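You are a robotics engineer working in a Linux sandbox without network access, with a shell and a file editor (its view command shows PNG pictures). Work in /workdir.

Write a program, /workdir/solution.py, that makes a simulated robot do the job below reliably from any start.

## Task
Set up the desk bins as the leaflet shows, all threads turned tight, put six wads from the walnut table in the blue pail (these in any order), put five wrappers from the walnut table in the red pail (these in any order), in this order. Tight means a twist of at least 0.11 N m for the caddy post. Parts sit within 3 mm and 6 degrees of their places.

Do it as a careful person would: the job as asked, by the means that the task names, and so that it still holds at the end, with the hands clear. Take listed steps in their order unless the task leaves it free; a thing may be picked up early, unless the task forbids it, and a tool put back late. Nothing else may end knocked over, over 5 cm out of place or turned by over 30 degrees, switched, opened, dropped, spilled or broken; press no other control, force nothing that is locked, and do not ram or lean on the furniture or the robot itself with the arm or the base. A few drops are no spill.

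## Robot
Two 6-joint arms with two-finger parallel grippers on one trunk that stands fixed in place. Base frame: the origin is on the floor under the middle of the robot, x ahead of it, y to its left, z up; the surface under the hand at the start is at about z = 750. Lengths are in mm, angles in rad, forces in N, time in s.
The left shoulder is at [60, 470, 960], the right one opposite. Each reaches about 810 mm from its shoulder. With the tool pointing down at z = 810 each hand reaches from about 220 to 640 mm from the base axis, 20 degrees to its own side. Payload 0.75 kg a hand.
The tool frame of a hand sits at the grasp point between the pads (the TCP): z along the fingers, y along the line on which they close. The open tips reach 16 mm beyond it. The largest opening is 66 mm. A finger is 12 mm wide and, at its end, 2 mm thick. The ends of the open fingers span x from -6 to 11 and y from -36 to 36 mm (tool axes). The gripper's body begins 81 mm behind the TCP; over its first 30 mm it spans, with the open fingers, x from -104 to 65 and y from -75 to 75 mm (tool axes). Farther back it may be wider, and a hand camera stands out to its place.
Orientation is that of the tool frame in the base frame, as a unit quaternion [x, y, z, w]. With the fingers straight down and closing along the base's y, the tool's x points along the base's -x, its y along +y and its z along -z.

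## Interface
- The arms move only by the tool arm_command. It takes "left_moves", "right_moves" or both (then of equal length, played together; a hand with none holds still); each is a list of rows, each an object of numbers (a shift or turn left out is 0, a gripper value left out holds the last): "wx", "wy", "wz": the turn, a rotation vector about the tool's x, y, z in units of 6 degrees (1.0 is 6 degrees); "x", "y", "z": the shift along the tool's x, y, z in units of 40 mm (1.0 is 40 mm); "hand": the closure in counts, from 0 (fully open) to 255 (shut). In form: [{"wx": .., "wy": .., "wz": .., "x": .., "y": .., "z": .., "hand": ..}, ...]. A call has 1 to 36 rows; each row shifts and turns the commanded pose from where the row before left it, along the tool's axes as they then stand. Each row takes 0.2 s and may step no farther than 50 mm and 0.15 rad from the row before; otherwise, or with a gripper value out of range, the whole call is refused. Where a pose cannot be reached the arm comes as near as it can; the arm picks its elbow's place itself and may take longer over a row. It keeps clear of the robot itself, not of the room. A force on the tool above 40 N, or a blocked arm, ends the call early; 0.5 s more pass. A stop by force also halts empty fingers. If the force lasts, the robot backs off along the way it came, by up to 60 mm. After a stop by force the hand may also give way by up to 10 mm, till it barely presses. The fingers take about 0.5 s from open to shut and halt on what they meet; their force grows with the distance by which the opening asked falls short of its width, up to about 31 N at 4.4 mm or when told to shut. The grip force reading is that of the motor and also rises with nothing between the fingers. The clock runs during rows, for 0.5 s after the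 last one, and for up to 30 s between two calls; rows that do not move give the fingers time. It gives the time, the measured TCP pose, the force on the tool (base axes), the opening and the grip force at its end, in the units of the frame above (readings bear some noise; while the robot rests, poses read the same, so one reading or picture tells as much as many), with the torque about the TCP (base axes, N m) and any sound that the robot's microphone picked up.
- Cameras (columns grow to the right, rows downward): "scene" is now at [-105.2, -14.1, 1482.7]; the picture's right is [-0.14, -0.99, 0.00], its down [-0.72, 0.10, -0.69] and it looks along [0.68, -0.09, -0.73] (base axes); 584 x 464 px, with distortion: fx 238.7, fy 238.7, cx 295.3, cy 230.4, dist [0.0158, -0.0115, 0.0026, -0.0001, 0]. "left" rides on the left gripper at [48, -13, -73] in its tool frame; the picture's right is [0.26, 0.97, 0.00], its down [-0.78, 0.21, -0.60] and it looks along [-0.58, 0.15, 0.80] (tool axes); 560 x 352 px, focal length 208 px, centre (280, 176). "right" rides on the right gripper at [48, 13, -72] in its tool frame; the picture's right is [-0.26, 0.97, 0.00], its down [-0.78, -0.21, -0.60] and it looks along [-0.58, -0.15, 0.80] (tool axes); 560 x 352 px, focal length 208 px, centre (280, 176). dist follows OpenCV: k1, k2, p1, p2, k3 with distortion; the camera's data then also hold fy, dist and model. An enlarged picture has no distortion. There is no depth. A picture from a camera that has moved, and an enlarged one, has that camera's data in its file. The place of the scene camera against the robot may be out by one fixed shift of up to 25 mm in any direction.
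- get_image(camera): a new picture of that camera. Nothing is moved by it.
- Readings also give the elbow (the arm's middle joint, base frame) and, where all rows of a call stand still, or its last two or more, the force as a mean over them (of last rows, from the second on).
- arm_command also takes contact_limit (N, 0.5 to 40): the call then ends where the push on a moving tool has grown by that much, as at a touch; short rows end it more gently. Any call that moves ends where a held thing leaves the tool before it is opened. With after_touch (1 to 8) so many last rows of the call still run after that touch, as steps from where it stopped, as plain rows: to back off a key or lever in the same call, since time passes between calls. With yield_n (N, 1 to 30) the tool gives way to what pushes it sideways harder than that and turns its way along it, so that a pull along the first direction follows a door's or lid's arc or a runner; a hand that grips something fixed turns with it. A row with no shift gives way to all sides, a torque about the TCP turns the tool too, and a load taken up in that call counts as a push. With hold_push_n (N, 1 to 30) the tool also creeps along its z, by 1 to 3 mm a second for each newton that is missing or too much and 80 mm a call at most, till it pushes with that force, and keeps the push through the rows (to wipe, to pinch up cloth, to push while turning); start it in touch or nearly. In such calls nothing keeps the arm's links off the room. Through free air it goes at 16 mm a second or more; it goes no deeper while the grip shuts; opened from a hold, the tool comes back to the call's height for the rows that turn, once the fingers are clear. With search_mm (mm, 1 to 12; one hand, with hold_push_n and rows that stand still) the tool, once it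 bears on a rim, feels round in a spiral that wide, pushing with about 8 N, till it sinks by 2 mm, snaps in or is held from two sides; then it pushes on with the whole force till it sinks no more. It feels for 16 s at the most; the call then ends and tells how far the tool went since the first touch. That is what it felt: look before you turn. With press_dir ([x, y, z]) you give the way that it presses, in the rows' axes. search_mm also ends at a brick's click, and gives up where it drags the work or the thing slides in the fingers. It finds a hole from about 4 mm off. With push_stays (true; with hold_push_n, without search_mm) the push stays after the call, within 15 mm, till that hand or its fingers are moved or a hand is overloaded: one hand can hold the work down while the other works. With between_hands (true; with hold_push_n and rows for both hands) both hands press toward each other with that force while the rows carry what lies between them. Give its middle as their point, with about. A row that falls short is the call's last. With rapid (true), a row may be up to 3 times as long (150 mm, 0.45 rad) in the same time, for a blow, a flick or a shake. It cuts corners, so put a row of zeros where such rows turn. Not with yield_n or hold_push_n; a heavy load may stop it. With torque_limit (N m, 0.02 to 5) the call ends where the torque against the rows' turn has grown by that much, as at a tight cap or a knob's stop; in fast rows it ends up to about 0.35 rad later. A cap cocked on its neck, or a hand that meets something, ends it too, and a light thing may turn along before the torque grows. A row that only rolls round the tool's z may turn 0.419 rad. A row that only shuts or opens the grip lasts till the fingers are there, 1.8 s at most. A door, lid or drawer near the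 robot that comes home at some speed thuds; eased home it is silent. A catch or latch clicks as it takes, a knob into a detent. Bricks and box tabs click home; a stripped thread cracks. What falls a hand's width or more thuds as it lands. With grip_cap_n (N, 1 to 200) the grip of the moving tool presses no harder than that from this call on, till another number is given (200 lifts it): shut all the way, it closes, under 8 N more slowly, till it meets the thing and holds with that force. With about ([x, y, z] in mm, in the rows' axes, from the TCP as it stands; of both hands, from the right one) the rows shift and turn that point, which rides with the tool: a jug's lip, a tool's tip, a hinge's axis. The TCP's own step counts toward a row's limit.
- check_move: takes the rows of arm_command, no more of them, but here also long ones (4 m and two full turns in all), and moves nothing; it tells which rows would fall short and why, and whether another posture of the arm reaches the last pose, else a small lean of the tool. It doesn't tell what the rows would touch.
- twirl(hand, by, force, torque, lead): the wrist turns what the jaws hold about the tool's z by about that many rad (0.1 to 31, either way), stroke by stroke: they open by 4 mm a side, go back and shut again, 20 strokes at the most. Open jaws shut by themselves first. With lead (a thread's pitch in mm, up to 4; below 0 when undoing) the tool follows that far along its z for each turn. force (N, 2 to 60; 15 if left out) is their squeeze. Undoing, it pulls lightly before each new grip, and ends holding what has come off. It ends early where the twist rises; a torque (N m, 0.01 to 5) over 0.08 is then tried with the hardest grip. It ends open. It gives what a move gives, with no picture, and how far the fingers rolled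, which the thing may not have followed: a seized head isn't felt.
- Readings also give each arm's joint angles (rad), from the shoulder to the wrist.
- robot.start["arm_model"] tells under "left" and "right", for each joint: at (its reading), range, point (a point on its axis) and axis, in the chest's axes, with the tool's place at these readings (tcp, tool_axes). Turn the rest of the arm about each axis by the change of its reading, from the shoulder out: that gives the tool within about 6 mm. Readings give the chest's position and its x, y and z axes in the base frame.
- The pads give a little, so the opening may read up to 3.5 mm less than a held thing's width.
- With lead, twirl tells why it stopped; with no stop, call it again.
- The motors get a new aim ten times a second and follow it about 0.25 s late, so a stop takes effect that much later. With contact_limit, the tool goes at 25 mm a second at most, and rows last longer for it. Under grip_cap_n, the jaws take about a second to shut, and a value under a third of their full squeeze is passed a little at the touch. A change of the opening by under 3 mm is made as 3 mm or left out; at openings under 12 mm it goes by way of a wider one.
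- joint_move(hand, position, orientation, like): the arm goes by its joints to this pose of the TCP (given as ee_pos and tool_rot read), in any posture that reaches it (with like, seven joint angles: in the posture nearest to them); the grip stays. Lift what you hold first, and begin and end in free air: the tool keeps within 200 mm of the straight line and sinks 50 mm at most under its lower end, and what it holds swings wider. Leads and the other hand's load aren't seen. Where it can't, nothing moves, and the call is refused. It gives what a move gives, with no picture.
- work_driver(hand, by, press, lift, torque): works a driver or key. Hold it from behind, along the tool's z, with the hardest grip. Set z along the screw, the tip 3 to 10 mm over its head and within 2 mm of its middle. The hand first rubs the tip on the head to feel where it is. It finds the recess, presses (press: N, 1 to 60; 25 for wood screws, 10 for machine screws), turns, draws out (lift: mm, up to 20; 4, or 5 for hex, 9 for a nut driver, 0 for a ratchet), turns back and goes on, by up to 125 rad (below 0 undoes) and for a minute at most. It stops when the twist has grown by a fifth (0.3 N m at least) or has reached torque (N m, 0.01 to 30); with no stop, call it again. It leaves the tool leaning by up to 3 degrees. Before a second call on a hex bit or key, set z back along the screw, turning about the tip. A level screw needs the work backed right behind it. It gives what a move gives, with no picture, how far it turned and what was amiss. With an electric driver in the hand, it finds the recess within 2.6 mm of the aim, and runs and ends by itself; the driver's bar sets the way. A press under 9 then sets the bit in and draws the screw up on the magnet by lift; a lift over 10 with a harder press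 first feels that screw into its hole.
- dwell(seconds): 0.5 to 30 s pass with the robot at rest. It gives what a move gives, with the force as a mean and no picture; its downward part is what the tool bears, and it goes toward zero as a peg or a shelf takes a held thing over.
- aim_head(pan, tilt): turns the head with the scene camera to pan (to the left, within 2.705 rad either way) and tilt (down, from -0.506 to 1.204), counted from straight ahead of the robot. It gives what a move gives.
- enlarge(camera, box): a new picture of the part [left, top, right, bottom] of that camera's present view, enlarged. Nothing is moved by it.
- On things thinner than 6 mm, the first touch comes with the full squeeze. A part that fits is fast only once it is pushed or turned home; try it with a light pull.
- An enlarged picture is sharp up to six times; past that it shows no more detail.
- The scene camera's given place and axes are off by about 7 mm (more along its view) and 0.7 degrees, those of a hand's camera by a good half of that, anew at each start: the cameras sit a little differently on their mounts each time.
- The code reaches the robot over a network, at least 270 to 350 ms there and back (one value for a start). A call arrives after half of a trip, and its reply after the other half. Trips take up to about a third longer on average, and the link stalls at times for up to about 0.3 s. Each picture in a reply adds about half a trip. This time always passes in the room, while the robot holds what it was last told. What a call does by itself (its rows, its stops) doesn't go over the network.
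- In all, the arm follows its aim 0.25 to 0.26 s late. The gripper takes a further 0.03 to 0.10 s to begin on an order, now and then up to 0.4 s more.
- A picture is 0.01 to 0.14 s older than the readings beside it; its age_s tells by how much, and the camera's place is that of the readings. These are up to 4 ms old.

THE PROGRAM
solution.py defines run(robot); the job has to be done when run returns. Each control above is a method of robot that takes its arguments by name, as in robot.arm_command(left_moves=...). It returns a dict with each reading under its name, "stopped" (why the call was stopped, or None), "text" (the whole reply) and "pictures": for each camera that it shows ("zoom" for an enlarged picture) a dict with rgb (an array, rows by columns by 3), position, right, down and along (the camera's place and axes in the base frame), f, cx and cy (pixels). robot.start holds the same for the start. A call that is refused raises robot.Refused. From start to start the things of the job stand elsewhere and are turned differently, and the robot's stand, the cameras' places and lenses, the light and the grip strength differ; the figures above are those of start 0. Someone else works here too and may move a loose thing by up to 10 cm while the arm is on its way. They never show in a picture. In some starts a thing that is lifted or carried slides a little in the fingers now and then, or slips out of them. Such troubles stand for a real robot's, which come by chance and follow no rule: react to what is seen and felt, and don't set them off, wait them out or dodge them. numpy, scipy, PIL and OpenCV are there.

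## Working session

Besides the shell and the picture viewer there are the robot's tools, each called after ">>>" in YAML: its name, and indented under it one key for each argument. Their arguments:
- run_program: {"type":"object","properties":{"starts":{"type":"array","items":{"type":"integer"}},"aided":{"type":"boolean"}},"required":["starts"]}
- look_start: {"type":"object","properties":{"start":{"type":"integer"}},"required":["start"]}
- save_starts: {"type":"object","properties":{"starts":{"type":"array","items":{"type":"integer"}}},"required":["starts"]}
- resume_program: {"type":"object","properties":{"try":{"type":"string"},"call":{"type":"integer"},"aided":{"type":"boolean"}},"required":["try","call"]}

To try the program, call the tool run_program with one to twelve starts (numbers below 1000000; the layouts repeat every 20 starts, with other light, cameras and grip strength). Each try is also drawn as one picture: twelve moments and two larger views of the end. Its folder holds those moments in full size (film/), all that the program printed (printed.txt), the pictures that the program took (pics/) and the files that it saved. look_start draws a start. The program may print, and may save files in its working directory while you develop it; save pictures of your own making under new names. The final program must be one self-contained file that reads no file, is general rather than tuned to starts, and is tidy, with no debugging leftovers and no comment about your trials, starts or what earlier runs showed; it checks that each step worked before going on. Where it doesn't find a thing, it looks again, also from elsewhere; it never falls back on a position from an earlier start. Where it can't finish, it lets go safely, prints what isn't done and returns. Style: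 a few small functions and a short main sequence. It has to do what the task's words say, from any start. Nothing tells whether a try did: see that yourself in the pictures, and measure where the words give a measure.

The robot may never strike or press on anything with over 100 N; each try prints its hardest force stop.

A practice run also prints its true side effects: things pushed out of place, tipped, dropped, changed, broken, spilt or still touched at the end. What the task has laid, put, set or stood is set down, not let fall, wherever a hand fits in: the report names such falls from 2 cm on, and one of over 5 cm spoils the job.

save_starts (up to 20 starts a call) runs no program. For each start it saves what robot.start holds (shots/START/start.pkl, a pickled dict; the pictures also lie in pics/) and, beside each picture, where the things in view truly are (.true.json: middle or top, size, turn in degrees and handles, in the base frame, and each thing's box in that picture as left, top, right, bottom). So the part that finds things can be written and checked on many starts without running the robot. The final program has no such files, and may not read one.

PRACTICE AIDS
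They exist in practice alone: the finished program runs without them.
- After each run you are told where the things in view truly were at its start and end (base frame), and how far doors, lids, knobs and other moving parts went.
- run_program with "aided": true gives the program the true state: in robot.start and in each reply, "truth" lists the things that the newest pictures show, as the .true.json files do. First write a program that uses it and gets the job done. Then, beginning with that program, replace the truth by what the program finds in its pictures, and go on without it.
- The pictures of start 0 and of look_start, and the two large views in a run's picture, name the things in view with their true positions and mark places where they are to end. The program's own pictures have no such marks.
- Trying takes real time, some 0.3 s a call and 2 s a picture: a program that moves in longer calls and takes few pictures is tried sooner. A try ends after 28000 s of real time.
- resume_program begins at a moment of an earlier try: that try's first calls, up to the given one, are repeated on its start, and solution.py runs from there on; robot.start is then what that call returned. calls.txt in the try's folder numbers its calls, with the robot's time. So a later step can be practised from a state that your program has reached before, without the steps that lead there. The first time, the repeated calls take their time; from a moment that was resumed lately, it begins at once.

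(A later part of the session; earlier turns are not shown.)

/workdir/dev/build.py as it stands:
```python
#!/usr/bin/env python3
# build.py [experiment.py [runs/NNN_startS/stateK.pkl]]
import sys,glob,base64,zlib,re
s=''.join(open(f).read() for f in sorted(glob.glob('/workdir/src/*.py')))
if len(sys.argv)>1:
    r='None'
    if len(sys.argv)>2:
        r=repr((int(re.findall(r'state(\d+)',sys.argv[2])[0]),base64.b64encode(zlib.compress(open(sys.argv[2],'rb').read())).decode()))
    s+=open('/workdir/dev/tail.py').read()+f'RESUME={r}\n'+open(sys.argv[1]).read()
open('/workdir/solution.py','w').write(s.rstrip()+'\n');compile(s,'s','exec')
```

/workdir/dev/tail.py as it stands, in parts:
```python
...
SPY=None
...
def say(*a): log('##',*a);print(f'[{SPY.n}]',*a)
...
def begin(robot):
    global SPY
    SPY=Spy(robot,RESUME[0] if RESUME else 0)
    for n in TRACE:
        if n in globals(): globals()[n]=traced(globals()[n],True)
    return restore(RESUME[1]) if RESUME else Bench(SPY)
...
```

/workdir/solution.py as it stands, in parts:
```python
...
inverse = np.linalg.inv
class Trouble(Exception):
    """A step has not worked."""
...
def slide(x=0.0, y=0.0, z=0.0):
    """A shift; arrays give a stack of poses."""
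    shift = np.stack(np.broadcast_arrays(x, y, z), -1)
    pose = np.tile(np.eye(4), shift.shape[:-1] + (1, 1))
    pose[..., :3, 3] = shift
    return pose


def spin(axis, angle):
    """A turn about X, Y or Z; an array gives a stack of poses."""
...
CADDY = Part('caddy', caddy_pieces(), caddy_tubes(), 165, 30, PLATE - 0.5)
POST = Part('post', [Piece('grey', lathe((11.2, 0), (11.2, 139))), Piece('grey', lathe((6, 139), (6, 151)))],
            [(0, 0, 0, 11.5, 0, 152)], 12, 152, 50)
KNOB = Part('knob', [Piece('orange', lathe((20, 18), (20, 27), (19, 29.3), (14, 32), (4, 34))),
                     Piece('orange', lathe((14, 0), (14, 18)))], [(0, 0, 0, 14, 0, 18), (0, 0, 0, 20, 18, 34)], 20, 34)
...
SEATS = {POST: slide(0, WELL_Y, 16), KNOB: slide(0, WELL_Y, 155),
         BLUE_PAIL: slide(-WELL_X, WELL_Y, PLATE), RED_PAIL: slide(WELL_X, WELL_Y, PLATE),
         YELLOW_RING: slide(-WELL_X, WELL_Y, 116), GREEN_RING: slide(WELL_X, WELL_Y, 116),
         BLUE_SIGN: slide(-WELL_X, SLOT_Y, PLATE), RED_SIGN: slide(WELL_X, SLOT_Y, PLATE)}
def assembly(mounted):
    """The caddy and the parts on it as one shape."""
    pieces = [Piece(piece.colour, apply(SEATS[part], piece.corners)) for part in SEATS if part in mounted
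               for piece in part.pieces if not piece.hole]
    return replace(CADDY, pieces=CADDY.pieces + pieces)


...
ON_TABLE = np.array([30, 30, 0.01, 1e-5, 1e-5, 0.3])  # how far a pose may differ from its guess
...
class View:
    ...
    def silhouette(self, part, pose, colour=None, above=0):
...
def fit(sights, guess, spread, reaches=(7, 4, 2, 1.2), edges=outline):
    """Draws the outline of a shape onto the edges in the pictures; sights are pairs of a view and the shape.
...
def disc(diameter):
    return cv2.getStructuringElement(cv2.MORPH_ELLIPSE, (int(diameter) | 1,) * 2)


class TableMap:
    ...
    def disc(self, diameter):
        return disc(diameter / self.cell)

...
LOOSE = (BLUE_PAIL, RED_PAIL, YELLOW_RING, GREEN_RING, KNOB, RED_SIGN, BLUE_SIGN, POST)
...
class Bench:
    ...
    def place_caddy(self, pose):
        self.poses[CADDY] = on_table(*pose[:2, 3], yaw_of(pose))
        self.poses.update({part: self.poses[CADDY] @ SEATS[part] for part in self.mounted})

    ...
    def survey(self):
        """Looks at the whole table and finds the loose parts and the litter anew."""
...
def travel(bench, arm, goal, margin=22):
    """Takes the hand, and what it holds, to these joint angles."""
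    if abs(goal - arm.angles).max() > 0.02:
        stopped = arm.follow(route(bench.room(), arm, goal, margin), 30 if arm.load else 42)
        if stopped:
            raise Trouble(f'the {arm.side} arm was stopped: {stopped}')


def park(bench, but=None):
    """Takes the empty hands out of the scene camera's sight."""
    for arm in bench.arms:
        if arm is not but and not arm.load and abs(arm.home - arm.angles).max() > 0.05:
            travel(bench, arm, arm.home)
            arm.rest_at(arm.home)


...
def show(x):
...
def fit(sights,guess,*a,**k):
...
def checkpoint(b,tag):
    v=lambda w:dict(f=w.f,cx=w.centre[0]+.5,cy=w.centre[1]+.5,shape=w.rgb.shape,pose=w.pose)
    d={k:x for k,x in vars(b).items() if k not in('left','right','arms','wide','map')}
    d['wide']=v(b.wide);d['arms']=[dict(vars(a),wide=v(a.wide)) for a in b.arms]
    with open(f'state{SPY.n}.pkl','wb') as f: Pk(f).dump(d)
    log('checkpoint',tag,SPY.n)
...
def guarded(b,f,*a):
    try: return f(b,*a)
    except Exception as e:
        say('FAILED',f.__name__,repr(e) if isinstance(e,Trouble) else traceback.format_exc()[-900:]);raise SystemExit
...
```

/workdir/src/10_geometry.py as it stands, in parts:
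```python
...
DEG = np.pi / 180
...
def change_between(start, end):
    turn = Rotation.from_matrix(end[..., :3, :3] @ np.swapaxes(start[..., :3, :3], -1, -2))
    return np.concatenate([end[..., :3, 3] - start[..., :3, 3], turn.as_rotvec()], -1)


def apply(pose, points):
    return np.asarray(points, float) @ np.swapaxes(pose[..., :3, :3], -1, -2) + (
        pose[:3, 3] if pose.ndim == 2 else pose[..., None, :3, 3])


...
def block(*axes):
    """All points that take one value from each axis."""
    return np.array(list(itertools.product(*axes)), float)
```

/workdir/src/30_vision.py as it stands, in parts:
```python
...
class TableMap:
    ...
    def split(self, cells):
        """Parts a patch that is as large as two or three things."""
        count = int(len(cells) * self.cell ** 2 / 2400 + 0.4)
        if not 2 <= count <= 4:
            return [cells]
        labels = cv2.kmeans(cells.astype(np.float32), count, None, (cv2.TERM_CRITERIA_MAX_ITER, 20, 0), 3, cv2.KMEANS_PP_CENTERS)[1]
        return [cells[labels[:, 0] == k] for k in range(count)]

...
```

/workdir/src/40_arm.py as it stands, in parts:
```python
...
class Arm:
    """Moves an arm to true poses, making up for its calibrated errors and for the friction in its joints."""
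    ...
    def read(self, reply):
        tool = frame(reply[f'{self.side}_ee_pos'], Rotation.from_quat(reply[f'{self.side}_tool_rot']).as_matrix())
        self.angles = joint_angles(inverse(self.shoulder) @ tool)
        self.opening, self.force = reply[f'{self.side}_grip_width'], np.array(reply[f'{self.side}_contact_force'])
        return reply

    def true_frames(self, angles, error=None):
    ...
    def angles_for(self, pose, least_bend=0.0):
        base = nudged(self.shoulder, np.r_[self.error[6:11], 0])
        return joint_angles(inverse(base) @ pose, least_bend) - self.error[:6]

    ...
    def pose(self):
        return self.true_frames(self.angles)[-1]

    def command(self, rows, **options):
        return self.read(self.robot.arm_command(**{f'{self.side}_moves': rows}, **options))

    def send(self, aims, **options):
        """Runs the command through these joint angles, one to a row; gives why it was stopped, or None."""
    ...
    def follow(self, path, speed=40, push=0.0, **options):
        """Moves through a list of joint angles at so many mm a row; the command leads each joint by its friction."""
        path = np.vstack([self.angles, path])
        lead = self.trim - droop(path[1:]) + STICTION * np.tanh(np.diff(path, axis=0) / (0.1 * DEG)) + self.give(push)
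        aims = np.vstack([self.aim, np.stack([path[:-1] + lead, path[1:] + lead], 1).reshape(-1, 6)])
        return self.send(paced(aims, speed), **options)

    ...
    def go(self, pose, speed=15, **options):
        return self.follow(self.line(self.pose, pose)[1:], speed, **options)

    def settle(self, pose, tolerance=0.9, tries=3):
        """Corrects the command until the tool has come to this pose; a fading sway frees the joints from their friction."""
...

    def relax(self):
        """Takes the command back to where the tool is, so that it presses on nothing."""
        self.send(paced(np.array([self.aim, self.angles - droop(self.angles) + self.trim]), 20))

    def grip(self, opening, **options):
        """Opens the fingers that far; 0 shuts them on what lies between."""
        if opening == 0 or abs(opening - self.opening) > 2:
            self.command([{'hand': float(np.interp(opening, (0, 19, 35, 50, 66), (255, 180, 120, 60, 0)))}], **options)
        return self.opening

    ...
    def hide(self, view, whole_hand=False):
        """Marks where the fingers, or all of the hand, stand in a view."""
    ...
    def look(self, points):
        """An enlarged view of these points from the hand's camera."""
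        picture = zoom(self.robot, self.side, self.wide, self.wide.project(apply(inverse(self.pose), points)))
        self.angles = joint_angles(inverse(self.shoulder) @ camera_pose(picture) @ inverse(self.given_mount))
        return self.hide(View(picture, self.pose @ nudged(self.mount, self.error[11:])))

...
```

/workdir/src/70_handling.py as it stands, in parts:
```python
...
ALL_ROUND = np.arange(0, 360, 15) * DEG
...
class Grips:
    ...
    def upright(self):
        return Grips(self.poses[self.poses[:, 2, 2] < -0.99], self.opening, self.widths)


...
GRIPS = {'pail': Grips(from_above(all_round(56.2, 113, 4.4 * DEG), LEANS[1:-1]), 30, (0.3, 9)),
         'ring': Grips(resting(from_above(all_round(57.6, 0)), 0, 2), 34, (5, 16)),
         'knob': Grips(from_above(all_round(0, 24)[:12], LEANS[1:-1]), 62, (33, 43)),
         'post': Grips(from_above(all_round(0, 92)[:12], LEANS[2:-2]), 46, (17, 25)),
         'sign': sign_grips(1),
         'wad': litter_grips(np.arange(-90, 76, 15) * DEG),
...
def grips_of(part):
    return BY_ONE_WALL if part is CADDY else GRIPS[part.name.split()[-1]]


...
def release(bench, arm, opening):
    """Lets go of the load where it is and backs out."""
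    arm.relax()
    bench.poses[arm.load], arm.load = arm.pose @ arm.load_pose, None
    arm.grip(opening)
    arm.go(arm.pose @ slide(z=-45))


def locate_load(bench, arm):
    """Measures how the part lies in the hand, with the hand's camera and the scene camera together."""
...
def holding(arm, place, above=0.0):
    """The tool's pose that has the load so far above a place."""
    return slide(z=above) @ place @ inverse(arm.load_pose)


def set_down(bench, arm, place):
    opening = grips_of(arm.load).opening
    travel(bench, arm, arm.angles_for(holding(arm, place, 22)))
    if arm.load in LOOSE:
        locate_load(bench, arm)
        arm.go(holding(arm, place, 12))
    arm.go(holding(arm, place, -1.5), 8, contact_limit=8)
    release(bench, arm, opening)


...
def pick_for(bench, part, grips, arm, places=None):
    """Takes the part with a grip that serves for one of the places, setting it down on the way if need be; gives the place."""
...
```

>>> resume_program:
  try: "028_start3"
  call: 213

```text
start 3: the program ran to its end; ended at 470 s after 15 calls; force stops 2, the hardest at 50 N; side effects: bins post is still touched; picture: runs/029_start3/film.png
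truly, at the start (base frame, mm): bin caddy middle [616.0, 103.0, 765.0], turned -85.0 degrees; blue pail middle [640.0, 370.0, 810.0], turned -84.0 degrees; blue sign middle [485.0, -315.0, 779.0], turned -90.0 degrees; red pail middle [687.0, -163.0, 810.0], turned -101.0 degrees; red sign middle [450.0, -315.0, 779.0], turned -90.0 degrees; caddy post middle [520.0, -315.0, 834.0], turned 90.0 degrees; carrying knob middle [576.0, 491.0, 767.0], turned -90.0 degrees; yellow pail ring middle [767.0, 570.0, 758.0], turned -134.0 degrees; green pail ring middle [687.0, -332.0, 758.0], turned -107.0 degrees; wad middle [535.0, 302.0, 763.0], turned -100.0 degrees; wad middle [294.0, 55.0, 763.0], turned 72.0 degrees; wad middle [569.0, -139.0, 763.0], turned -7.0 degrees; wad middle [387.0, 314.0, 762.0], turned 172.0 degrees; wad middle [435.0, 398.0, 761.0], turned -159.0 degrees; wad middle [274.0, -313.0, 762.0], turned -61.0 degrees; wrapper middle [448.0, 513.0, 760.0], turned -126.0 degrees
truly, at the end (base frame, mm): bin caddy middle [328.0, -1.0, 766.0], turned -87.0 degrees; blue pail middle [640.0, 370.0, 810.0], turned -84.0 degrees; blue sign middle [484.0, -315.0, 779.0], turned -91.0 degrees; red pail middle [687.0, -163.0, 810.0], turned -101.0 degrees; red sign middle [449.0, -315.0, 779.0], turned -91.0 degrees; caddy post middle [342.0, 0.0, 847.0], turned -59.0 degrees; carrying knob middle [576.0, 491.0, 767.0], turned -90.0 degrees; yellow pail ring middle [767.0, 570.0, 758.0], turned -134.0 degrees; green pail ring middle [687.0, -332.0, 758.0], turned -107.0 degrees; wad middle [294.0, 341.0, 763.0], turned 64.0 degrees; wad middle [514.0, -197.0, 763.0], turned -6.0 degrees; wad middle [435.0, 398.0, 761.0], turned -159.0 degrees; wad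 middle [387.0, 314.0, 762.0], turned 172.0 degrees; wad middle [274.0, -313.0, 762.0], turned -61.0 degrees; wrapper middle [337.0, -368.0, 760.0], turned -99.0 degrees; wrapper middle [353.0, -291.0, 760.0], turned -60.0 degrees
[216] down [ 0.1 -0.1  6.2  0.1 -0.1 -0. ] [ 0.2  1.8 -1.8] stopped in row 7 (right hand): the force on the tool changed by as much as was asked; the commanded pose now lies on the row's line, as far along as the tool got
[219] turn 1 [ -0.8  -2.3   6.   -0.6   0.1 -48.4] [1.2 2.8 7.8] [0.13, 0.11, 0.02] -1.6071225252723063 None
[220] turn 2 [ -0.9  -2.6   5.8  -0.8  -0.2 -97.1] [-0.9 -3.8  8. ] [0.23, -0.19, 0.04] -0.7560302239873808 None
[221] turn 3 [  -1.3   -2.8    5.3   -0.9   -0.7 -145.7] [1.4 0.7 8.4] [0.11, 0.2, 0.03] 0.09252389105744231 None
[222] turn 4 [ -1.6  -2.9   5.    0.8   1.4 165.3] [-3.4 -6.4  7.4] [0.45, -0.06, 0.0] 0.9449500404467929 None
[223] turn 5 [ -1.4  -2.7   5.   -0.1   1.  116.7] [ 3.6  5.8 10.6] [-0.09, 0.14, 0.03] 1.792066079140532 None
[224] turn 6 [-1.4 -2.3  4.8 -0.3  0.6 68. ] [ 4.7  8.4 11.3] [-0.18, 0.12, 0.05] 2.6392242637990946 None
[227] pull [-3.1 -5.1  6.4 -0.7  1.3 67.9] [-2.4 -4.5 -6.9] None
[228] free [-5.  -8.8  6.5 -1.1  2.  67.9] [-3.6 -7.2 -5.2] None
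```

```bash
cd /workdir && cat > dev/x3.py <<'E'
def rel(A,place): return change_between(place,A.pose@A.load_pose)/[1,1,1,DEG,DEG,DEG]
def snap(b,A,place):
    P=apply(place,block((-25,25),(-25,25),(0,40)));A.look(P);b.look(P)
def run(robot):
    b=begin(robot);A=b.right;place=b.place
    s=A.go(holding(A,place,0),4,contact_limit=7);say('down',rel(A,place),A.force,s)
    for k in range(3):
        r=A.read(SPY.twirl(hand='right',by=31,force=20,torque=0.17,lead=1.5))
        say('twirl',rel(A,place),A.force,A.angles[5],A.opening,[l for l in r['text'].split('\n') if 'roll' in l or 'stop' in l or 'sound' in l],r['time_s'],list(r))
        snap(b,A,place)
        if 'twist' in r['text']: break
E
python3 dev/build.py dev/x3.py runs/028_start3/state213.pkl
```

```text
(no output)
```

>>> resume_program:
  try: "028_start3"
  call: 213

```text
start 3: the program ran to its end; ended at 593 s after 10 calls; force stops 0; side effects: none; picture: runs/030_start3/film.png
truly, at the start (base frame, mm): bin caddy middle [616.0, 103.0, 765.0], turned -85.0 degrees; blue pail middle [640.0, 370.0, 810.0], turned -84.0 degrees; blue sign middle [485.0, -315.0, 779.0], turned -90.0 degrees; red pail middle [687.0, -163.0, 810.0], turned -101.0 degrees; red sign middle [450.0, -315.0, 779.0], turned -90.0 degrees; caddy post middle [520.0, -315.0, 834.0], turned 90.0 degrees; carrying knob middle [576.0, 491.0, 767.0], turned -90.0 degrees; yellow pail ring middle [767.0, 570.0, 758.0], turned -134.0 degrees; green pail ring middle [687.0, -332.0, 758.0], turned -107.0 degrees; wad middle [535.0, 302.0, 763.0], turned -100.0 degrees; wad middle [294.0, 55.0, 763.0], turned 72.0 degrees; wad middle [569.0, -139.0, 763.0], turned -7.0 degrees; wad middle [387.0, 314.0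, 762.0], turned 172.0 degrees; wad middle [435.0, 398.0, 761.0], turned -159.0 degrees; wad middle [274.0, -313.0, 762.0], turned -61.0 degrees; wrapper middle [448.0, 513.0, 760.0], turned -126.0 degrees
truly, at the end (base frame, mm): bin caddy middle [326.0, 1.0, 765.0], turned -89.0 degrees; blue pail middle [640.0, 370.0, 810.0], turned -84.0 degrees; blue sign middle [484.0, -315.0, 779.0], turned -91.0 degrees; red pail middle [687.0, -163.0, 810.0], turned -101.0 degrees; red sign middle [449.0, -315.0, 779.0], turned -91.0 degrees; caddy post middle [340.0, 1.0, 844.0], turned -138.0 degrees; carrying knob middle [576.0, 491.0, 767.0], turned -90.0 degrees; yellow pail ring middle [767.0, 570.0, 758.0], turned -134.0 degrees; green pail ring middle [687.0, -332.0, 758.0], turned -107.0 degrees; wad middle [294.0, 341.0, 763.0], turned 64.0 degrees; wad middle [514.0, -197.0, 763.0], turned -6.0 degrees; wad middle [435.0, 398.0, 761.0], turned -159.0 degrees; wad middle [387.0, 314.0, 762.0], turned 172.0 degrees; wad middle [274.0, -313.0, 762.0], turned -61.0 degrees; wrapper middle [337.0, -368.0, 760.0], turned -99.0 degrees; wrapper middle [353.0, -291.0, 760.0], turned -60.0 degrees
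[214] down [ 0.3 -0.7  6.3 -0.  -0.2  0.1] [ 0.9  2.6 -0.4] stopped in row 7 (right hand): the force on the tool changed by as much as was asked; the commanded pose now lies on the row's line, as far along as the tool got
[215] twirl [-2.6 -3.8  9.9 -0.7  0.6 71.2] [-2.3 -3.3 -3. ] 2.5873033543667354 20.9 ['stops so far: 2, the hardest at 50 N', 'fingers rolled: 7.627', 'stopped: the arm has no room for the strokes'] 491.1 ['stopped', 'text', 'time_s', 'left_ee_pos', 'left_tool_rot', 'left_contact_force', 'left_wrist_torque', 'left_grip_width', 'left_grasp_force', 'left_joint angles', 'left_elbow', 'right_ee_pos', 'right_tool_rot', 'right_contact_force', 'right_wrist_torque', 'right_grip_width', 'right_grasp_force', 'right_joint angles', 'right_elbow', 'chest position', 'chest axes', 'head pan, tilt', 'stops so far', 'fingers rolled', 'strokes', 'pictures']
[218] twirl [-3.4 -5.7  7.4 -0.9  0.9 71.9] [ 0.6  0.2 -2.2] 2.5761740093587706 20.9 ['stops so far: 2, the hardest at 50 N', 'fingers rolled: 3.543', 'stopped: the arm has no room for the strokes'] 526.2 ['stopped', 'text', 'time_s', 'left_ee_pos', 'left_tool_rot', 'left_contact_force', 'left_wrist_torque', 'left_grip_width', 'left_grasp_force', 'left_joint angles', 'left_elbow', 'right_ee_pos', 'right_tool_rot', 'right_contact_force', 'right_wrist_torque', 'right_grip_width', 'right_grasp_force', 'right_joint angles', 'right_elbow', 'chest position', 'chest axes', 'head pan, tilt', 'stops so far', 'fingers rolled', 'strokes', 'pictures']
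[221] twirl [-7.6 -9.2 -7.5 -1.5  1.6 48.5] [-3.5 -5.7 -0.4] 2.984974427619407 33.0 ['stops so far: 2, the hardest at 50 N', 'fingers rolled: 7.924'] 592.0 ['stopped', 'text', 'time_s', 'left_ee_pos', 'left_tool_rot', 'left_contact_force', 'left_mean force', 'left_wrist_torque', 'left_grip_width', 'left_grasp_force', 'left_joint angles', 'left_elbow', 'right_ee_pos', 'right_tool_rot', 'right_contact_force', 'right_mean force', 'right_wrist_torque', 'right_grip_width', 'right_grasp_force', 'right_joint angles', 'right_elbow', 'chest position', 'chest axes', 'head pan, tilt', 'stops so far', 'fingers rolled', 'strokes', 'pictures']
```

```bash
cd /workdir && cat > dev/x3.py <<'E'
def rel(A,place): return change_between(place,A.pose@A.load_pose)/[1,1,1,DEG,DEG,DEG]
def roll(A,to,step,**k):
    aims=np.linspace(A.aim,np.r_[A.aim[:5],to],2+int(abs(to-A.aim[5])/step))[1:]
    return A.send(aims,**k)
def run(robot):
    b=begin(robot);A=b.right;place=b.place
    s=A.go(holding(A,place,0),4,contact_limit=7);say('down',rel(A,place),A.force,s)
    A.follow([A.angles],push=4)
    tot=0
    for k in range(7):
        q=A.angles[5]
        s=roll(A,2.85,0.3,torque_limit=0.06);tot+=A.angles[5]-q
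        say('stroke',k,round(tot,2),rel(A,place),A.force,SPY.last['right_wrist_torque'],round(A.angles[5],2),s)
        if s: break
        if k==0: A.follow([A.angles],push=0)
        A.grip(34);roll(A,-2.85,0.4);A.grip(0)
    for k in range(10):
        q=A.angles[5]
        a=A.aim+[0,0,0,0,0,0.03];s=A.send(np.array([a,a,a]));tot+=A.angles[5]-q
        say('small',round(tot,3),round(A.aim[5]-A.angles[5],3),SPY.last['right_wrist_torque'],s,[l for l in SPY.last['text'].split('\n') if 'sound' in l])
        if abs(SPY.last['right_wrist_torque'][2])>0.3: break
    r=SPY.get_image(camera='scene');print([t for t in r.get('truth',[]) if 'post' in t['name']])
E
python3 dev/build.py dev/x3.py runs/028_start3/state213.pkl
```

```text
(no output)
```

>>> resume_program:
  try: "028_start3"
  call: 213
  aided: true

```text
start 3: the program ran to its end; ended at 525 s after 31 calls; force stops 0; side effects: bins post is still touched; picture: runs/031_start3/film.png
truly, at the start (base frame, mm): bin caddy middle [616.0, 103.0, 765.0], turned -85.0 degrees; blue pail middle [640.0, 370.0, 810.0], turned -84.0 degrees; blue sign middle [485.0, -315.0, 779.0], turned -90.0 degrees; red pail middle [687.0, -163.0, 810.0], turned -101.0 degrees; red sign middle [450.0, -315.0, 779.0], turned -90.0 degrees; caddy post middle [520.0, -315.0, 834.0], turned 90.0 degrees; carrying knob middle [576.0, 491.0, 767.0], turned -90.0 degrees; yellow pail ring middle [767.0, 570.0, 758.0], turned -134.0 degrees; green pail ring middle [687.0, -332.0, 758.0], turned -107.0 degrees; wad middle [535.0, 302.0, 763.0], turned -100.0 degrees; wad middle [294.0, 55.0, 763.0], turned 72.0 degrees; wad middle [569.0, -139.0, 763.0], turned -7.0 degrees; wad middle [387.0, 314.0,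 762.0], turned 172.0 degrees; wad middle [435.0, 398.0, 761.0], turned -159.0 degrees; wad middle [274.0, -313.0, 762.0], turned -61.0 degrees; wrapper middle [448.0, 513.0, 760.0], turned -126.0 degrees
truly, at the end (base frame, mm): bin caddy middle [328.0, 4.0, 765.0], turned -89.0 degrees; blue pail middle [640.0, 370.0, 810.0], turned -84.0 degrees; blue sign middle [484.0, -315.0, 779.0], turned -91.0 degrees; red pail middle [687.0, -163.0, 810.0], turned -101.0 degrees; red sign middle [449.0, -315.0, 779.0], turned -91.0 degrees; caddy post middle [342.0, 4.0, 842.0], turned -123.0 degrees; carrying knob middle [576.0, 491.0, 767.0], turned -90.0 degrees; yellow pail ring middle [767.0, 570.0, 758.0], turned -134.0 degrees; green pail ring middle [687.0, -332.0, 758.0], turned -107.0 degrees; wad middle [294.0, 341.0, 763.0], turned 64.0 degrees; wad middle [514.0, -197.0, 763.0], turned -6.0 degrees; wad middle [435.0, 398.0, 761.0], turned -159.0 degrees; wad middle [387.0, 314.0, 762.0], turned 172.0 degrees; wad middle [274.0, -313.0, 762.0], turned -61.0 degrees; wrapper middle [337.0, -368.0, 760.0], turned -99.0 degrees; wrapper middle [353.0, -291.0, 760.0], turned -60.0 degrees
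[214] down [ 0.3 -0.7  6.3 -0.  -0.2  0.1] [ 0.9  2.6 -0.4] stopped in row 7 (right hand): the force on the tool changed by as much as was asked; the commanded pose now lies on the row's line, as far along as the tool got
[216] stroke 0 5.3 [-2.1 -3.3  5.3 -0.3  0.4 56.1] [0.1 0.6 0.5] [0.08, 0.02, 0.05] 2.85 None
[221] stroke 1 11.0 [-5.  -6.   5.3 -0.5  1.5 56.2] [2.3 4.6 4.1] [0.0, 0.18, 0.03] 2.84 None
[225] stroke 2 16.68 [-5.1 -5.9  3.6 -0.4  1.6 56.4] [-3.3 -4.9  0.5] [0.21, -0.03, 0.05] 2.84 None
[229] stroke 3 22.37 [-6.3 -6.9  3.2 -0.7  1.8 56.2] [ 0.2  0.  -0.6] [-0.01, 0.17, 0.06] 2.84 None
[233] stroke 4 24.74 [  -5.9   -5.5    4.    -2.4    0.4 -113.7] [2.7 4.4 0.8] [-0.25, -0.32, -0.08] -0.47 stopped in row 9 (right hand): the torque grew by the amount asked; the commanded pose is now the measured one
[234] small 24.742 0.029 [0.19, -0.3, 0.09] None []
[235] small 24.777 0.024 [0.19, 0.02, 0.11] None []
[236] small 24.798 0.033 [-0.11, -0.18, 0.15] None []
[237] small 24.837 0.024 [0.21, 0.03, 0.1] None []
[238] small 24.858 0.033 [-0.09, -0.22, 0.17] None []
[239] small 24.891 0.03 [0.2, 0.04, 0.16] None []
[240] small 24.915 0.036 [-0.12, -0.2, 0.17] None []
[241] small 24.944 0.037 [0.16, 0.0, 0.2] None []
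[242] small 24.973 0.038 [0.04, -0.35, 0.21] None []
[243] small 25.011 0.03 [0.23, 0.02, 0.21] None []
[{'name': 'caddy post', 'centre': [342.0, 4.0, 842.0], 'size': [22.0, 22.0, 152.0], 'yaw': -123.0, 'tilt': 0, 'foot_top_z': [766.0, 918.0]}]
```

```bash
cd /workdir && cat > dev/x3.py <<'E'
def run(robot):
    tot=0;A=Arm(robot,'right')
    for k in range(25):
        q=A.angles[5]
        r=A.command([{'wz':0.08/(6*DEG)},{},{}]);tot+=A.angles[5]-q
        print(round(tot,3),r['right_wrist_torque'][2],r['stopped'],[l for l in r['text'].split('\n') if 'sound' in l or 'crack' in l])
    r=robot.get_image(camera='scene');print([t for t in r.get('truth',[]) if 'post' in t['name'] or 'caddy' in t['name']])
E
python3 dev/build.py dev/x3.py; tail -3 runs/031_start3/calls.txt | cut -c1-200
```

```text
242 522.7 s arm_command
243 524.1 s arm_command
244 524.5 s get_image
```

>>> resume_program:
  try: "031_start3"
  call: 244
  aided: true

```text
start 3: the program crashed; ended at 525 s after 0 calls; force stops 0; side effects: bins post is still touched; picture: runs/032_start3/film.png
truly, at the start (base frame, mm): bin caddy middle [616.0, 103.0, 765.0], turned -85.0 degrees; blue pail middle [640.0, 370.0, 810.0], turned -84.0 degrees; blue sign middle [485.0, -315.0, 779.0], turned -90.0 degrees; red pail middle [687.0, -163.0, 810.0], turned -101.0 degrees; red sign middle [450.0, -315.0, 779.0], turned -90.0 degrees; caddy post middle [520.0, -315.0, 834.0], turned 90.0 degrees; carrying knob middle [576.0, 491.0, 767.0], turned -90.0 degrees; yellow pail ring middle [767.0, 570.0, 758.0], turned -134.0 degrees; green pail ring middle [687.0, -332.0, 758.0], turned -107.0 degrees; wad middle [535.0, 302.0, 763.0], turned -100.0 degrees; wad middle [294.0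, 55.0, 763.0], turned 72.0 degrees; wad middle [569.0, -139.0, 763.0], turned -7.0 degrees; wad middle [387.0, 314.0, 762.0], turned 172.0 degrees; wad middle [435.0, 398.0, 761.0], turned -159.0 degrees; wad middle [274.0, -313.0, 762.0], turned -61.0 degrees; wrapper middle [448.0, 513.0, 760.0], turned -126.0 degrees
truly, at the end (base frame, mm): bin caddy middle [328.0, 4.0, 765.0], turned -89.0 degrees; blue pail middle [640.0, 370.0, 810.0], turned -84.0 degrees; blue sign middle [484.0, -315.0, 779.0], turned -91.0 degrees; red pail middle [687.0, -163.0, 810.0], turned -101.0 degrees; red sign middle [449.0, -315.0, 779.0], turned -91.0 degrees; caddy post middle [342.0, 4.0, 842.0], turned -123.0 degrees; carrying knob middle [576.0, 491.0, 767.0], turned -90.0 degrees; yellow pail ring middle [767.0, 570.0, 758.0], turned -134.0 degrees; green pail ring middle [687.0, -332.0, 758.0], turned -107.0 degrees; wad middle [294.0, 341.0, 763.0], turned 64.0 degrees; wad middle [514.0, -197.0, 763.0], turned -6.0 degrees; wad middle [435.0, 398.0, 761.0], turned -159.0 degrees; wad middle [387.0, 314.0, 762.0], turned 172.0 degrees; wad middle [274.0, -313.0, 762.0], turned -61.0 degrees; wrapper middle [337.0, -368.0, 760.0], turned -99.0 degrees; wrapper middle [353.0, -291.0, 760.0], turned -60.0 degrees
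Traceback (most recent call last):
  File "solution.py", line 1473, in run
    tot=0;A=Arm(robot,'right')
            ~~~^^^^^^^^^^^^^^^
  File "solution.py", line 588, in __init__
    self.wide = View(robot.start['pictures'][side], self.mount)
                     ~~~~~~~~~~~~~~~~~~~~~~~^^^^^^
KeyError: 'right'
```

```bash
cd /workdir && cat > dev/x3.py <<'E'
def run(robot):
    q=robot.start['right_joint angles'][-1]
    for k in range(25):
        r=robot.arm_command(right_moves=[{'wz':0.08/(6*DEG)},{},{}])
        print(round(r['right_joint angles'][-1]-q,3),r['right_wrist_torque'][2],r['stopped'] or '',*[l for l in r['text'].split('\n') if 'sound' in l or 'crack' in l])
    r=robot.get_image(camera='scene');print([t for t in r.get('truth',[]) if 'post' in t['name'] or 'caddy' in t['name']])
E
python3 dev/build.py dev/x3.py
```

```text
(no output)
```

>>> resume_program:
  try: "031_start3"
  call: 244
  aided: true

```text
start 3: the program ran to its end; ended at 561 s after 26 calls; force stops 0; side effects: bins post is still touched; picture: runs/033_start3/film.png
truly, at the start (base frame, mm): bin caddy middle [616.0, 103.0, 765.0], turned -85.0 degrees; blue pail middle [640.0, 370.0, 810.0], turned -84.0 degrees; blue sign middle [485.0, -315.0, 779.0], turned -90.0 degrees; red pail middle [687.0, -163.0, 810.0], turned -101.0 degrees; red sign middle [450.0, -315.0, 779.0], turned -90.0 degrees; caddy post middle [520.0, -315.0, 834.0], turned 90.0 degrees; carrying knob middle [576.0, 491.0, 767.0], turned -90.0 degrees; yellow pail ring middle [767.0, 570.0, 758.0], turned -134.0 degrees; green pail ring middle [687.0, -332.0, 758.0], turned -107.0 degrees; wad middle [535.0, 302.0, 763.0], turned -100.0 degrees; wad middle [294.0, 55.0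, 763.0], turned 72.0 degrees; wad middle [569.0, -139.0, 763.0], turned -7.0 degrees; wad middle [387.0, 314.0, 762.0], turned 172.0 degrees; wad middle [435.0, 398.0, 761.0], turned -159.0 degrees; wad middle [274.0, -313.0, 762.0], turned -61.0 degrees; wrapper middle [448.0, 513.0, 760.0], turned -126.0 degrees
truly, at the end (base frame, mm): bin caddy middle [323.0, 8.0, 765.0], turned -101.0 degrees; blue pail middle [640.0, 370.0, 810.0], turned -84.0 degrees; blue sign middle [484.0, -315.0, 779.0], turned -91.0 degrees; red pail middle [687.0, -163.0, 810.0], turned -101.0 degrees; red sign middle [449.0, -315.0, 779.0], turned -91.0 degrees; caddy post middle [336.0, 5.0, 842.0], turned -141.0 degrees; carrying knob middle [576.0, 491.0, 767.0], turned -90.0 degrees; yellow pail ring middle [767.0, 570.0, 758.0], turned -134.0 degrees; green pail ring middle [687.0, -332.0, 758.0], turned -107.0 degrees; wad middle [294.0, 341.0, 763.0], turned 64.0 degrees; wad middle [514.0, -197.0, 763.0], turned -6.0 degrees; wad middle [435.0, 398.0, 761.0], turned -159.0 degrees; wad middle [387.0, 314.0, 762.0], turned 172.0 degrees; wad middle [274.0, -313.0, 762.0], turned -61.0 degrees; wrapper middle [337.0, -368.0, 760.0], turned -99.0 degrees; wrapper middle [353.0, -291.0, 760.0], turned -60.0 degrees
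0.077 0.15 
0.148 0.3 
0.211 0.4 
0.312 0.24 
0.393 0.25 
0.471 0.3 
0.536 0.34 
0.62 0.34 
0.7 0.32 
0.796 0.19 
0.859 0.31 
0.943 0.35 
1.037 0.14 
1.107 0.26 
1.183 0.37 
1.255 0.34 
1.346 0.31 
1.428 0.26 
1.499 0.33 
1.583 0.3 
1.663 0.29 
1.745 0.24 
1.836 0.17 
1.909 0.22 
1.979 0.31 
[{'name': 'bin caddy', 'centre': [323.0, 8.0, 765.0], 'size': [300.0, 148.0, 30.0], 'yaw': -101.0, 'tilt': 0, 'foot_top_z': [750.0, 780.0]}, {'name': 'caddy post', 'centre': [336.0, 5.0, 842.0], 'size': [22.0, 22.0, 152.0], 'yaw': -141.0, 'tilt': 0, 'foot_top_z': [766.0, 918.0]}]
```

```bash
cd /workdir && grep -n enlarge runs/028_start3/calls.txt | head -12; W=700 python3 dev/pic.py 028_start3:7,8,9 3; ls runs/028_start3/pics | head -20
```

```text
7:7 10.7 s enlarge
8:8 11.1 s enlarge
9:9 11.6 s enlarge
10:10 12.1 s enlarge
11:11 12.7 s enlarge
12:12 13.1 s enlarge
13:13 13.6 s enlarge
14:14 14.0 s enlarge
16:16 16.8 s enlarge
18:18 18.4 s enlarge
20:20 20.2 s enlarge
22:22 25.1 s enlarge
000_left.json
000_left.png
000_right.json
000_right.png
000_scene.json
000_scene.png
007_scene.json
007_scene.png
008_zoom.json
008_zoom.png
009_zoom.json
009_zoom.png
010_zoom.json
010_zoom.png
011_zoom.json
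011_zoom.png
012_zoom.json
012_zoom.png
013_zoom.json
013_zoom.png
```

View /tmp/m.png

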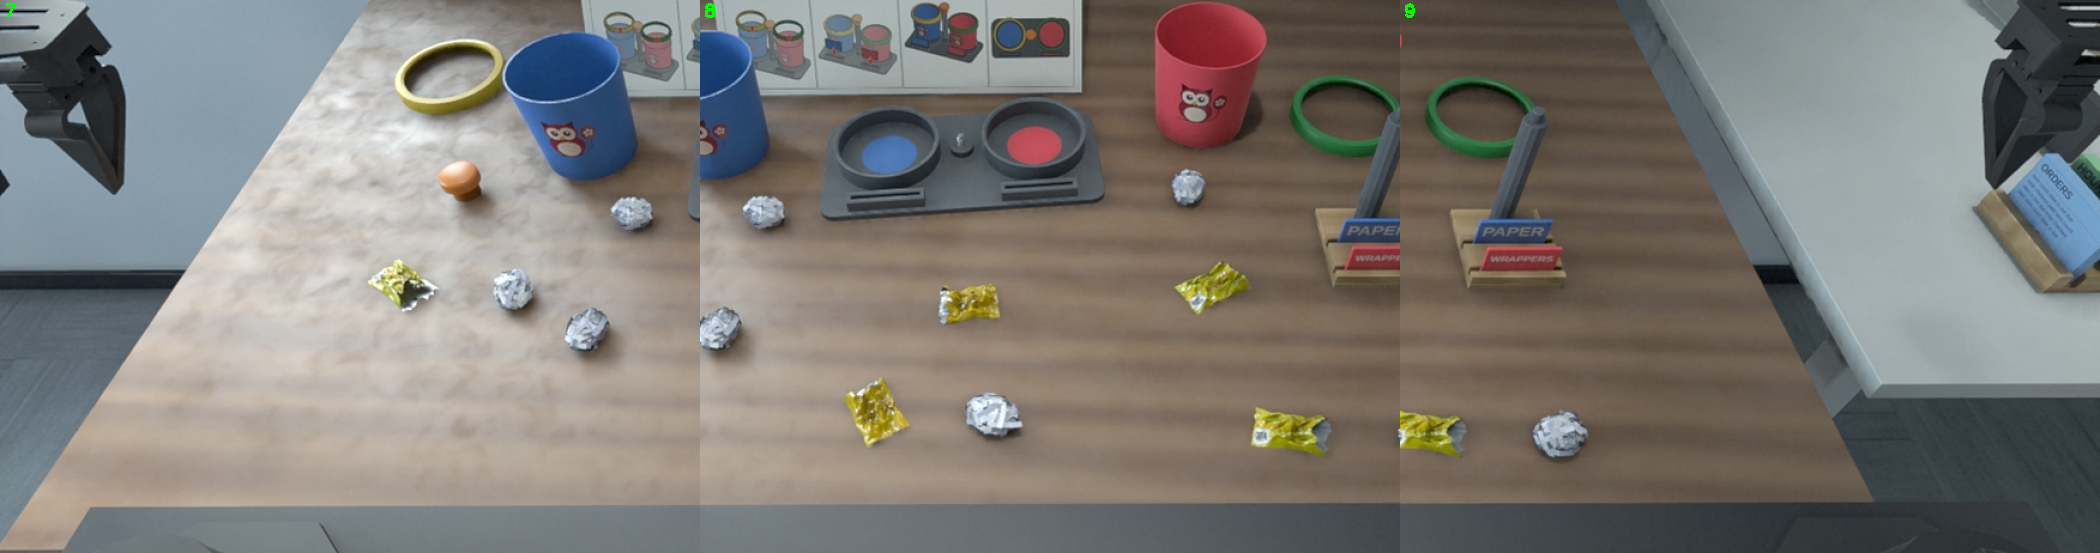

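```bash
cd /workdir && python3 - <<'E'
p='src/40_arm.py';s=open(p).read()
s=s.replace("""        self.opening, self.force = reply[f'{self.side}_grip_width'], np.array(reply[f'{self.side}_contact_force'])
""","""        self.opening, self.force = reply[f'{self.side}_grip_width'], np.array(reply[f'{self.side}_contact_force'])
        self.twist = reply[f'{self.side}_wrist_torque'][Z]
""")
s=s.replace("""    def relax(self):""","""    def roll(self, angle, step, **options):
        \"\"\"Turns the last joint alone to this angle, by so much a row.\"\"\"
        aims = np.linspace(self.aim, np.r_[self.aim[:5], angle], 2 + int(abs(angle - self.aim[5]) / step))
        return self.send(np.vstack([aims[1:], aims[-1]]), **options)

    def relax(self):""")
open(p,'w').write(s)
p='src/70_handling.py';s=open(p).read()
s=s.replace("""    arm.go(holding(arm, place, -1.5), 8, contact_limit=8)
""","""    arm.go(holding(arm, place, -1.5 if arm.load in LOOSE else 4), 8, contact_limit=8)
""")
open(p,'w').write(s)
E
cat > src/80_steps.py <<'E'
# ---------------------------------------------------------------- the leaflet's steps

SEARCH = [(0, 0), (2, 0), (-2, 0), (0, 2), (0, -2), (2.5, 2.5), (-2.5, -2.5), (2.5, -2.5), (-2.5, 2.5)]
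STROKE = 2.85
TIGHT = 0.21  # N m as it is read, with the wrist's friction in it


def seat(bench, part):
    return bench.poses[CADDY] @ SEATS[part]


def any_way_round(place):
    return place @ spin(Z, ALL_ROUND[::2])


def height_above(arm, place):
    return (arm.pose @ arm.load_pose - place)[2, 3]


def line_up(bench, arm, place, above):
    """Holds the load square, so far above its place on the caddy; gives that place as it is now seen."""
    travel(bench, arm, arm.angles_for(holding(arm, place, above + 8)))
    locate_load(bench, arm)
    caddy, shape = bench.poses[CADDY], assembly(bench.mounted)
    views = arm.look(apply(caddy, shape.corners)), arm.hide(bench.look(apply(caddy, shape.corners)), whole_hand=True)
    for view in views:
        view.hidden |= cv2.dilate(view.silhouette(arm.load, arm.pose @ arm.load_pose), disc(7))
    seen, share = fit([(view, shape) for view in views], caddy, ON_TABLE)
    if share < 0.45:
        raise Trouble('the caddy is no longer where it was')
    bench.place_caddy(seen)
    place = seen @ inverse(caddy) @ place
    arm.go(holding(arm, place, above))
    arm.settle(holding(arm, place, above))
    return place


def feel_in(arm, place, mouth, least):
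    """Lowers the load till it has gone at least so far past the mouth of its seat, trying round about if it bears on the rim."""
    for shift in SEARCH:
        aim = slide(*shift) @ place
        arm.go(holding(arm, aim, mouth + 4), 6)
        arm.go(holding(arm, aim, -1), 4, contact_limit=7)
        if height_above(arm, place) < mouth - least:
            return
        arm.go(slide(z=5) @ arm.pose, 6)
    raise Trouble(f'the {arm.load.name} does not go into its place')


def let_go(bench, arm):
    part = arm.load
    release(bench, arm, grips_of(part).opening)
    bench.mounted.add(part)
    bench.place_caddy(bench.poses[CADDY])


def screw_tight(arm):
    """Turns the load clockwise, stroke by stroke, till the twist holds; gives how far it has turned."""
    turned, twists = 0.0, []
    for _ in range(40):
        if arm.angles[5] > STROKE - 0.15:
            arm.grip(36)
            arm.roll(-STROKE, 0.4)
            arm.grip(0)
        before = arm.angles[5]
        if 0 < len(twists) < 5 or np.mean(twists[-3:] or 0) > 0.1:
            arm.roll(before + 0.13, 0.07)
            twists.append(arm.twist)
        else:
            twists = [0.0] if arm.roll(STROKE, 0.3, torque_limit=0.06) else []
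        turned += arm.angles[5] - before
        if len(twists) > 3 and np.mean(twists[-3:]) > TIGHT:
            return turned
    raise Trouble('the post does not come tight')


def mount_post(bench):
    arm = bench.right
    pick_for(bench, POST, GRIPS['post'].upright(), arm, any_way_round(seat(bench, POST)))
    places = seat(bench, POST) @ spin(Z, np.arange(0, 360, 5) * DEG)
    place = line_up(bench, arm, places[abs(arm.angles_for(holding(arm, places))[:, 5] + STROKE - 0.2).argmin()], 24)
    feel_in(arm, place, 14, 4)
    arm.follow([arm.angles], push=3)
    screw_tight(arm)
    let_go(bench, arm)


def mount_knob(bench):
    arm = bench.left
    place = pick_for(bench, KNOB, GRIPS['knob'], arm, any_way_round(seat(bench, KNOB)))
    return line_up(bench, arm, place, 22)


E
cat > dev/x3.py <<'E'
def rel(A,place): return change_between(place,A.pose@A.load_pose)/[1,1,1,DEG,DEG,DEG]
def snd(): return [l for l in SPY.last['text'].split('\n') if 'sound' in l or 'click' in l]
def run(robot):
  try:
    b=begin(robot)
    guarded(b,mount_post);park(b);b.survey();checkpoint(b,'post')
    place=guarded(b,mount_knob);A=b.left;b.place=place;checkpoint(b,'knob above');say(show(A.pose),A.angles)
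    s=A.go(holding(A,place,-1),4,contact_limit=7);say('down',rel(A,place),A.force,s)
    for F in (5,10,15,20,25,30,0):
        s=A.follow([A.angles],push=F);say(F,rel(A,place),A.force,s,snd())
    let_go(b,A);park(b);b.survey();checkpoint(b,'knob')
  except SystemExit: pass
E
python3 dev/build.py dev/x3.py runs/028_start3/state201.pkl && python3 -c "exec(open('solution.py').read())"
```

```text
(no output)
```

>>> resume_program:
  try: "028_start3"
  call: 201

```text
start 3: the program ran to its end; ended at 587 s after 86 calls; force stops 2, the hardest at 50 N; side effects: none; picture: runs/034_start3/film.png
truly, at the start (base frame, mm): bin caddy middle [616.0, 103.0, 765.0], turned -85.0 degrees; blue pail middle [640.0, 370.0, 810.0], turned -84.0 degrees; blue sign middle [485.0, -315.0, 779.0], turned -90.0 degrees; red pail middle [687.0, -163.0, 810.0], turned -101.0 degrees; red sign middle [450.0, -315.0, 779.0], turned -90.0 degrees; caddy post middle [520.0, -315.0, 834.0], turned 90.0 degrees; carrying knob middle [576.0, 491.0, 767.0], turned -90.0 degrees; yellow pail ring middle [767.0, 570.0, 758.0], turned -134.0 degrees; green pail ring middle [687.0, -332.0, 758.0], turned -107.0 degrees; wad middle [535.0, 302.0, 763.0], turned -100.0 degrees; wad middle [294.0, 55.0, 763.0], turned 72.0 degrees; wad middle [569.0, -139.0, 763.0], turned -7.0 degrees; wad middle [387.0, 314.0, 762.0], turned 172.0 degrees; wad middle [435.0, 398.0, 761.0], turned -159.0 degrees; wad middle [274.0, -313.0, 762.0], turned -61.0 degrees; wrapper middle [448.0, 513.0, 760.0], turned -126.0 degrees
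truly, at the end (base frame, mm): bin caddy middle [328.0, 10.0, 765.0], turned -87.0 degrees; blue pail middle [640.0, 370.0, 810.0], turned -84.0 degrees; blue sign middle [484.0, -315.0, 779.0], turned -90.0 degrees; red pail middle [687.0, -163.0, 810.0], turned -101.0 degrees; red sign middle [449.0, -315.0, 779.0], turned -90.0 degrees; caddy post middle [342.0, 11.0, 842.0], turned -162.0 degrees; carrying knob middle [337.0, 19.0, 929.0], turned -80.0 degrees; yellow pail ring middle [767.0, 570.0, 758.0], turned -134.0 degrees; green pail ring middle [687.0, -332.0, 758.0], turned -107.0 degrees; wad middle [294.0, 341.0, 763.0], turned 64.0 degrees; wad middle [514.0, -197.0, 763.0], turned -6.0 degrees; wad middle [435.0, 398.0, 761.0], turned -159.0 degrees; wad middle [387.0, 314.0, 762.0], turned 172.0 degrees; wad middle [274.0, -313.0, 762.0], turned -61.0 degrees; wrapper middle [337.0, -368.0, 760.0], turned -99.0 degrees; wrapper middle [353.0, -291.0, 760.0], turned -60.0 degrees
[270] <[358.    9.5 952.7] y120.9 t9.0> [-1.   0.8  0.9 -0.   1.3  0.1]
[271] down [ 0.8  0.2  8.6 -0.1 -0.1 -0. ] [-0.4 -1.6 -1.6] stopped in row 8 (left hand): the force on the tool changed by as much as was asked; the commanded pose now lies on the row's line, as far along as the tool got
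[272] 5 [-0.1  2.4 11.3  0.6  0.3 -0. ] [-0.5  2.   1.9] None []
[273] 10 [-0.6  3.  11.2  0.8  0.7  0.1] [ 4.  -5.7  6.1] None []
[274] 15 [-1.8  4.5 10.3  1.4  0.9  0.1] [ 3.2 -4.3 11. ] None []
[275] 20 [-3.9  7.9  5.1  2.6  1.6  0.3] [ 4.3 -6.5 15.1] None []
[276] 25 [-4.1  8.2  4.9  2.5  1.8  0.7] [ 5.4 -8.8 19.3] None []
[277] 30 [-4.6  8.8  4.7  2.8  1.9  1.3] [  6.9 -10.7  25.3] None []
[278] 0 [-5.9 10.7  4.9  3.6  2.6  1.8] [-2.3  4.6 -4. ] None []
```

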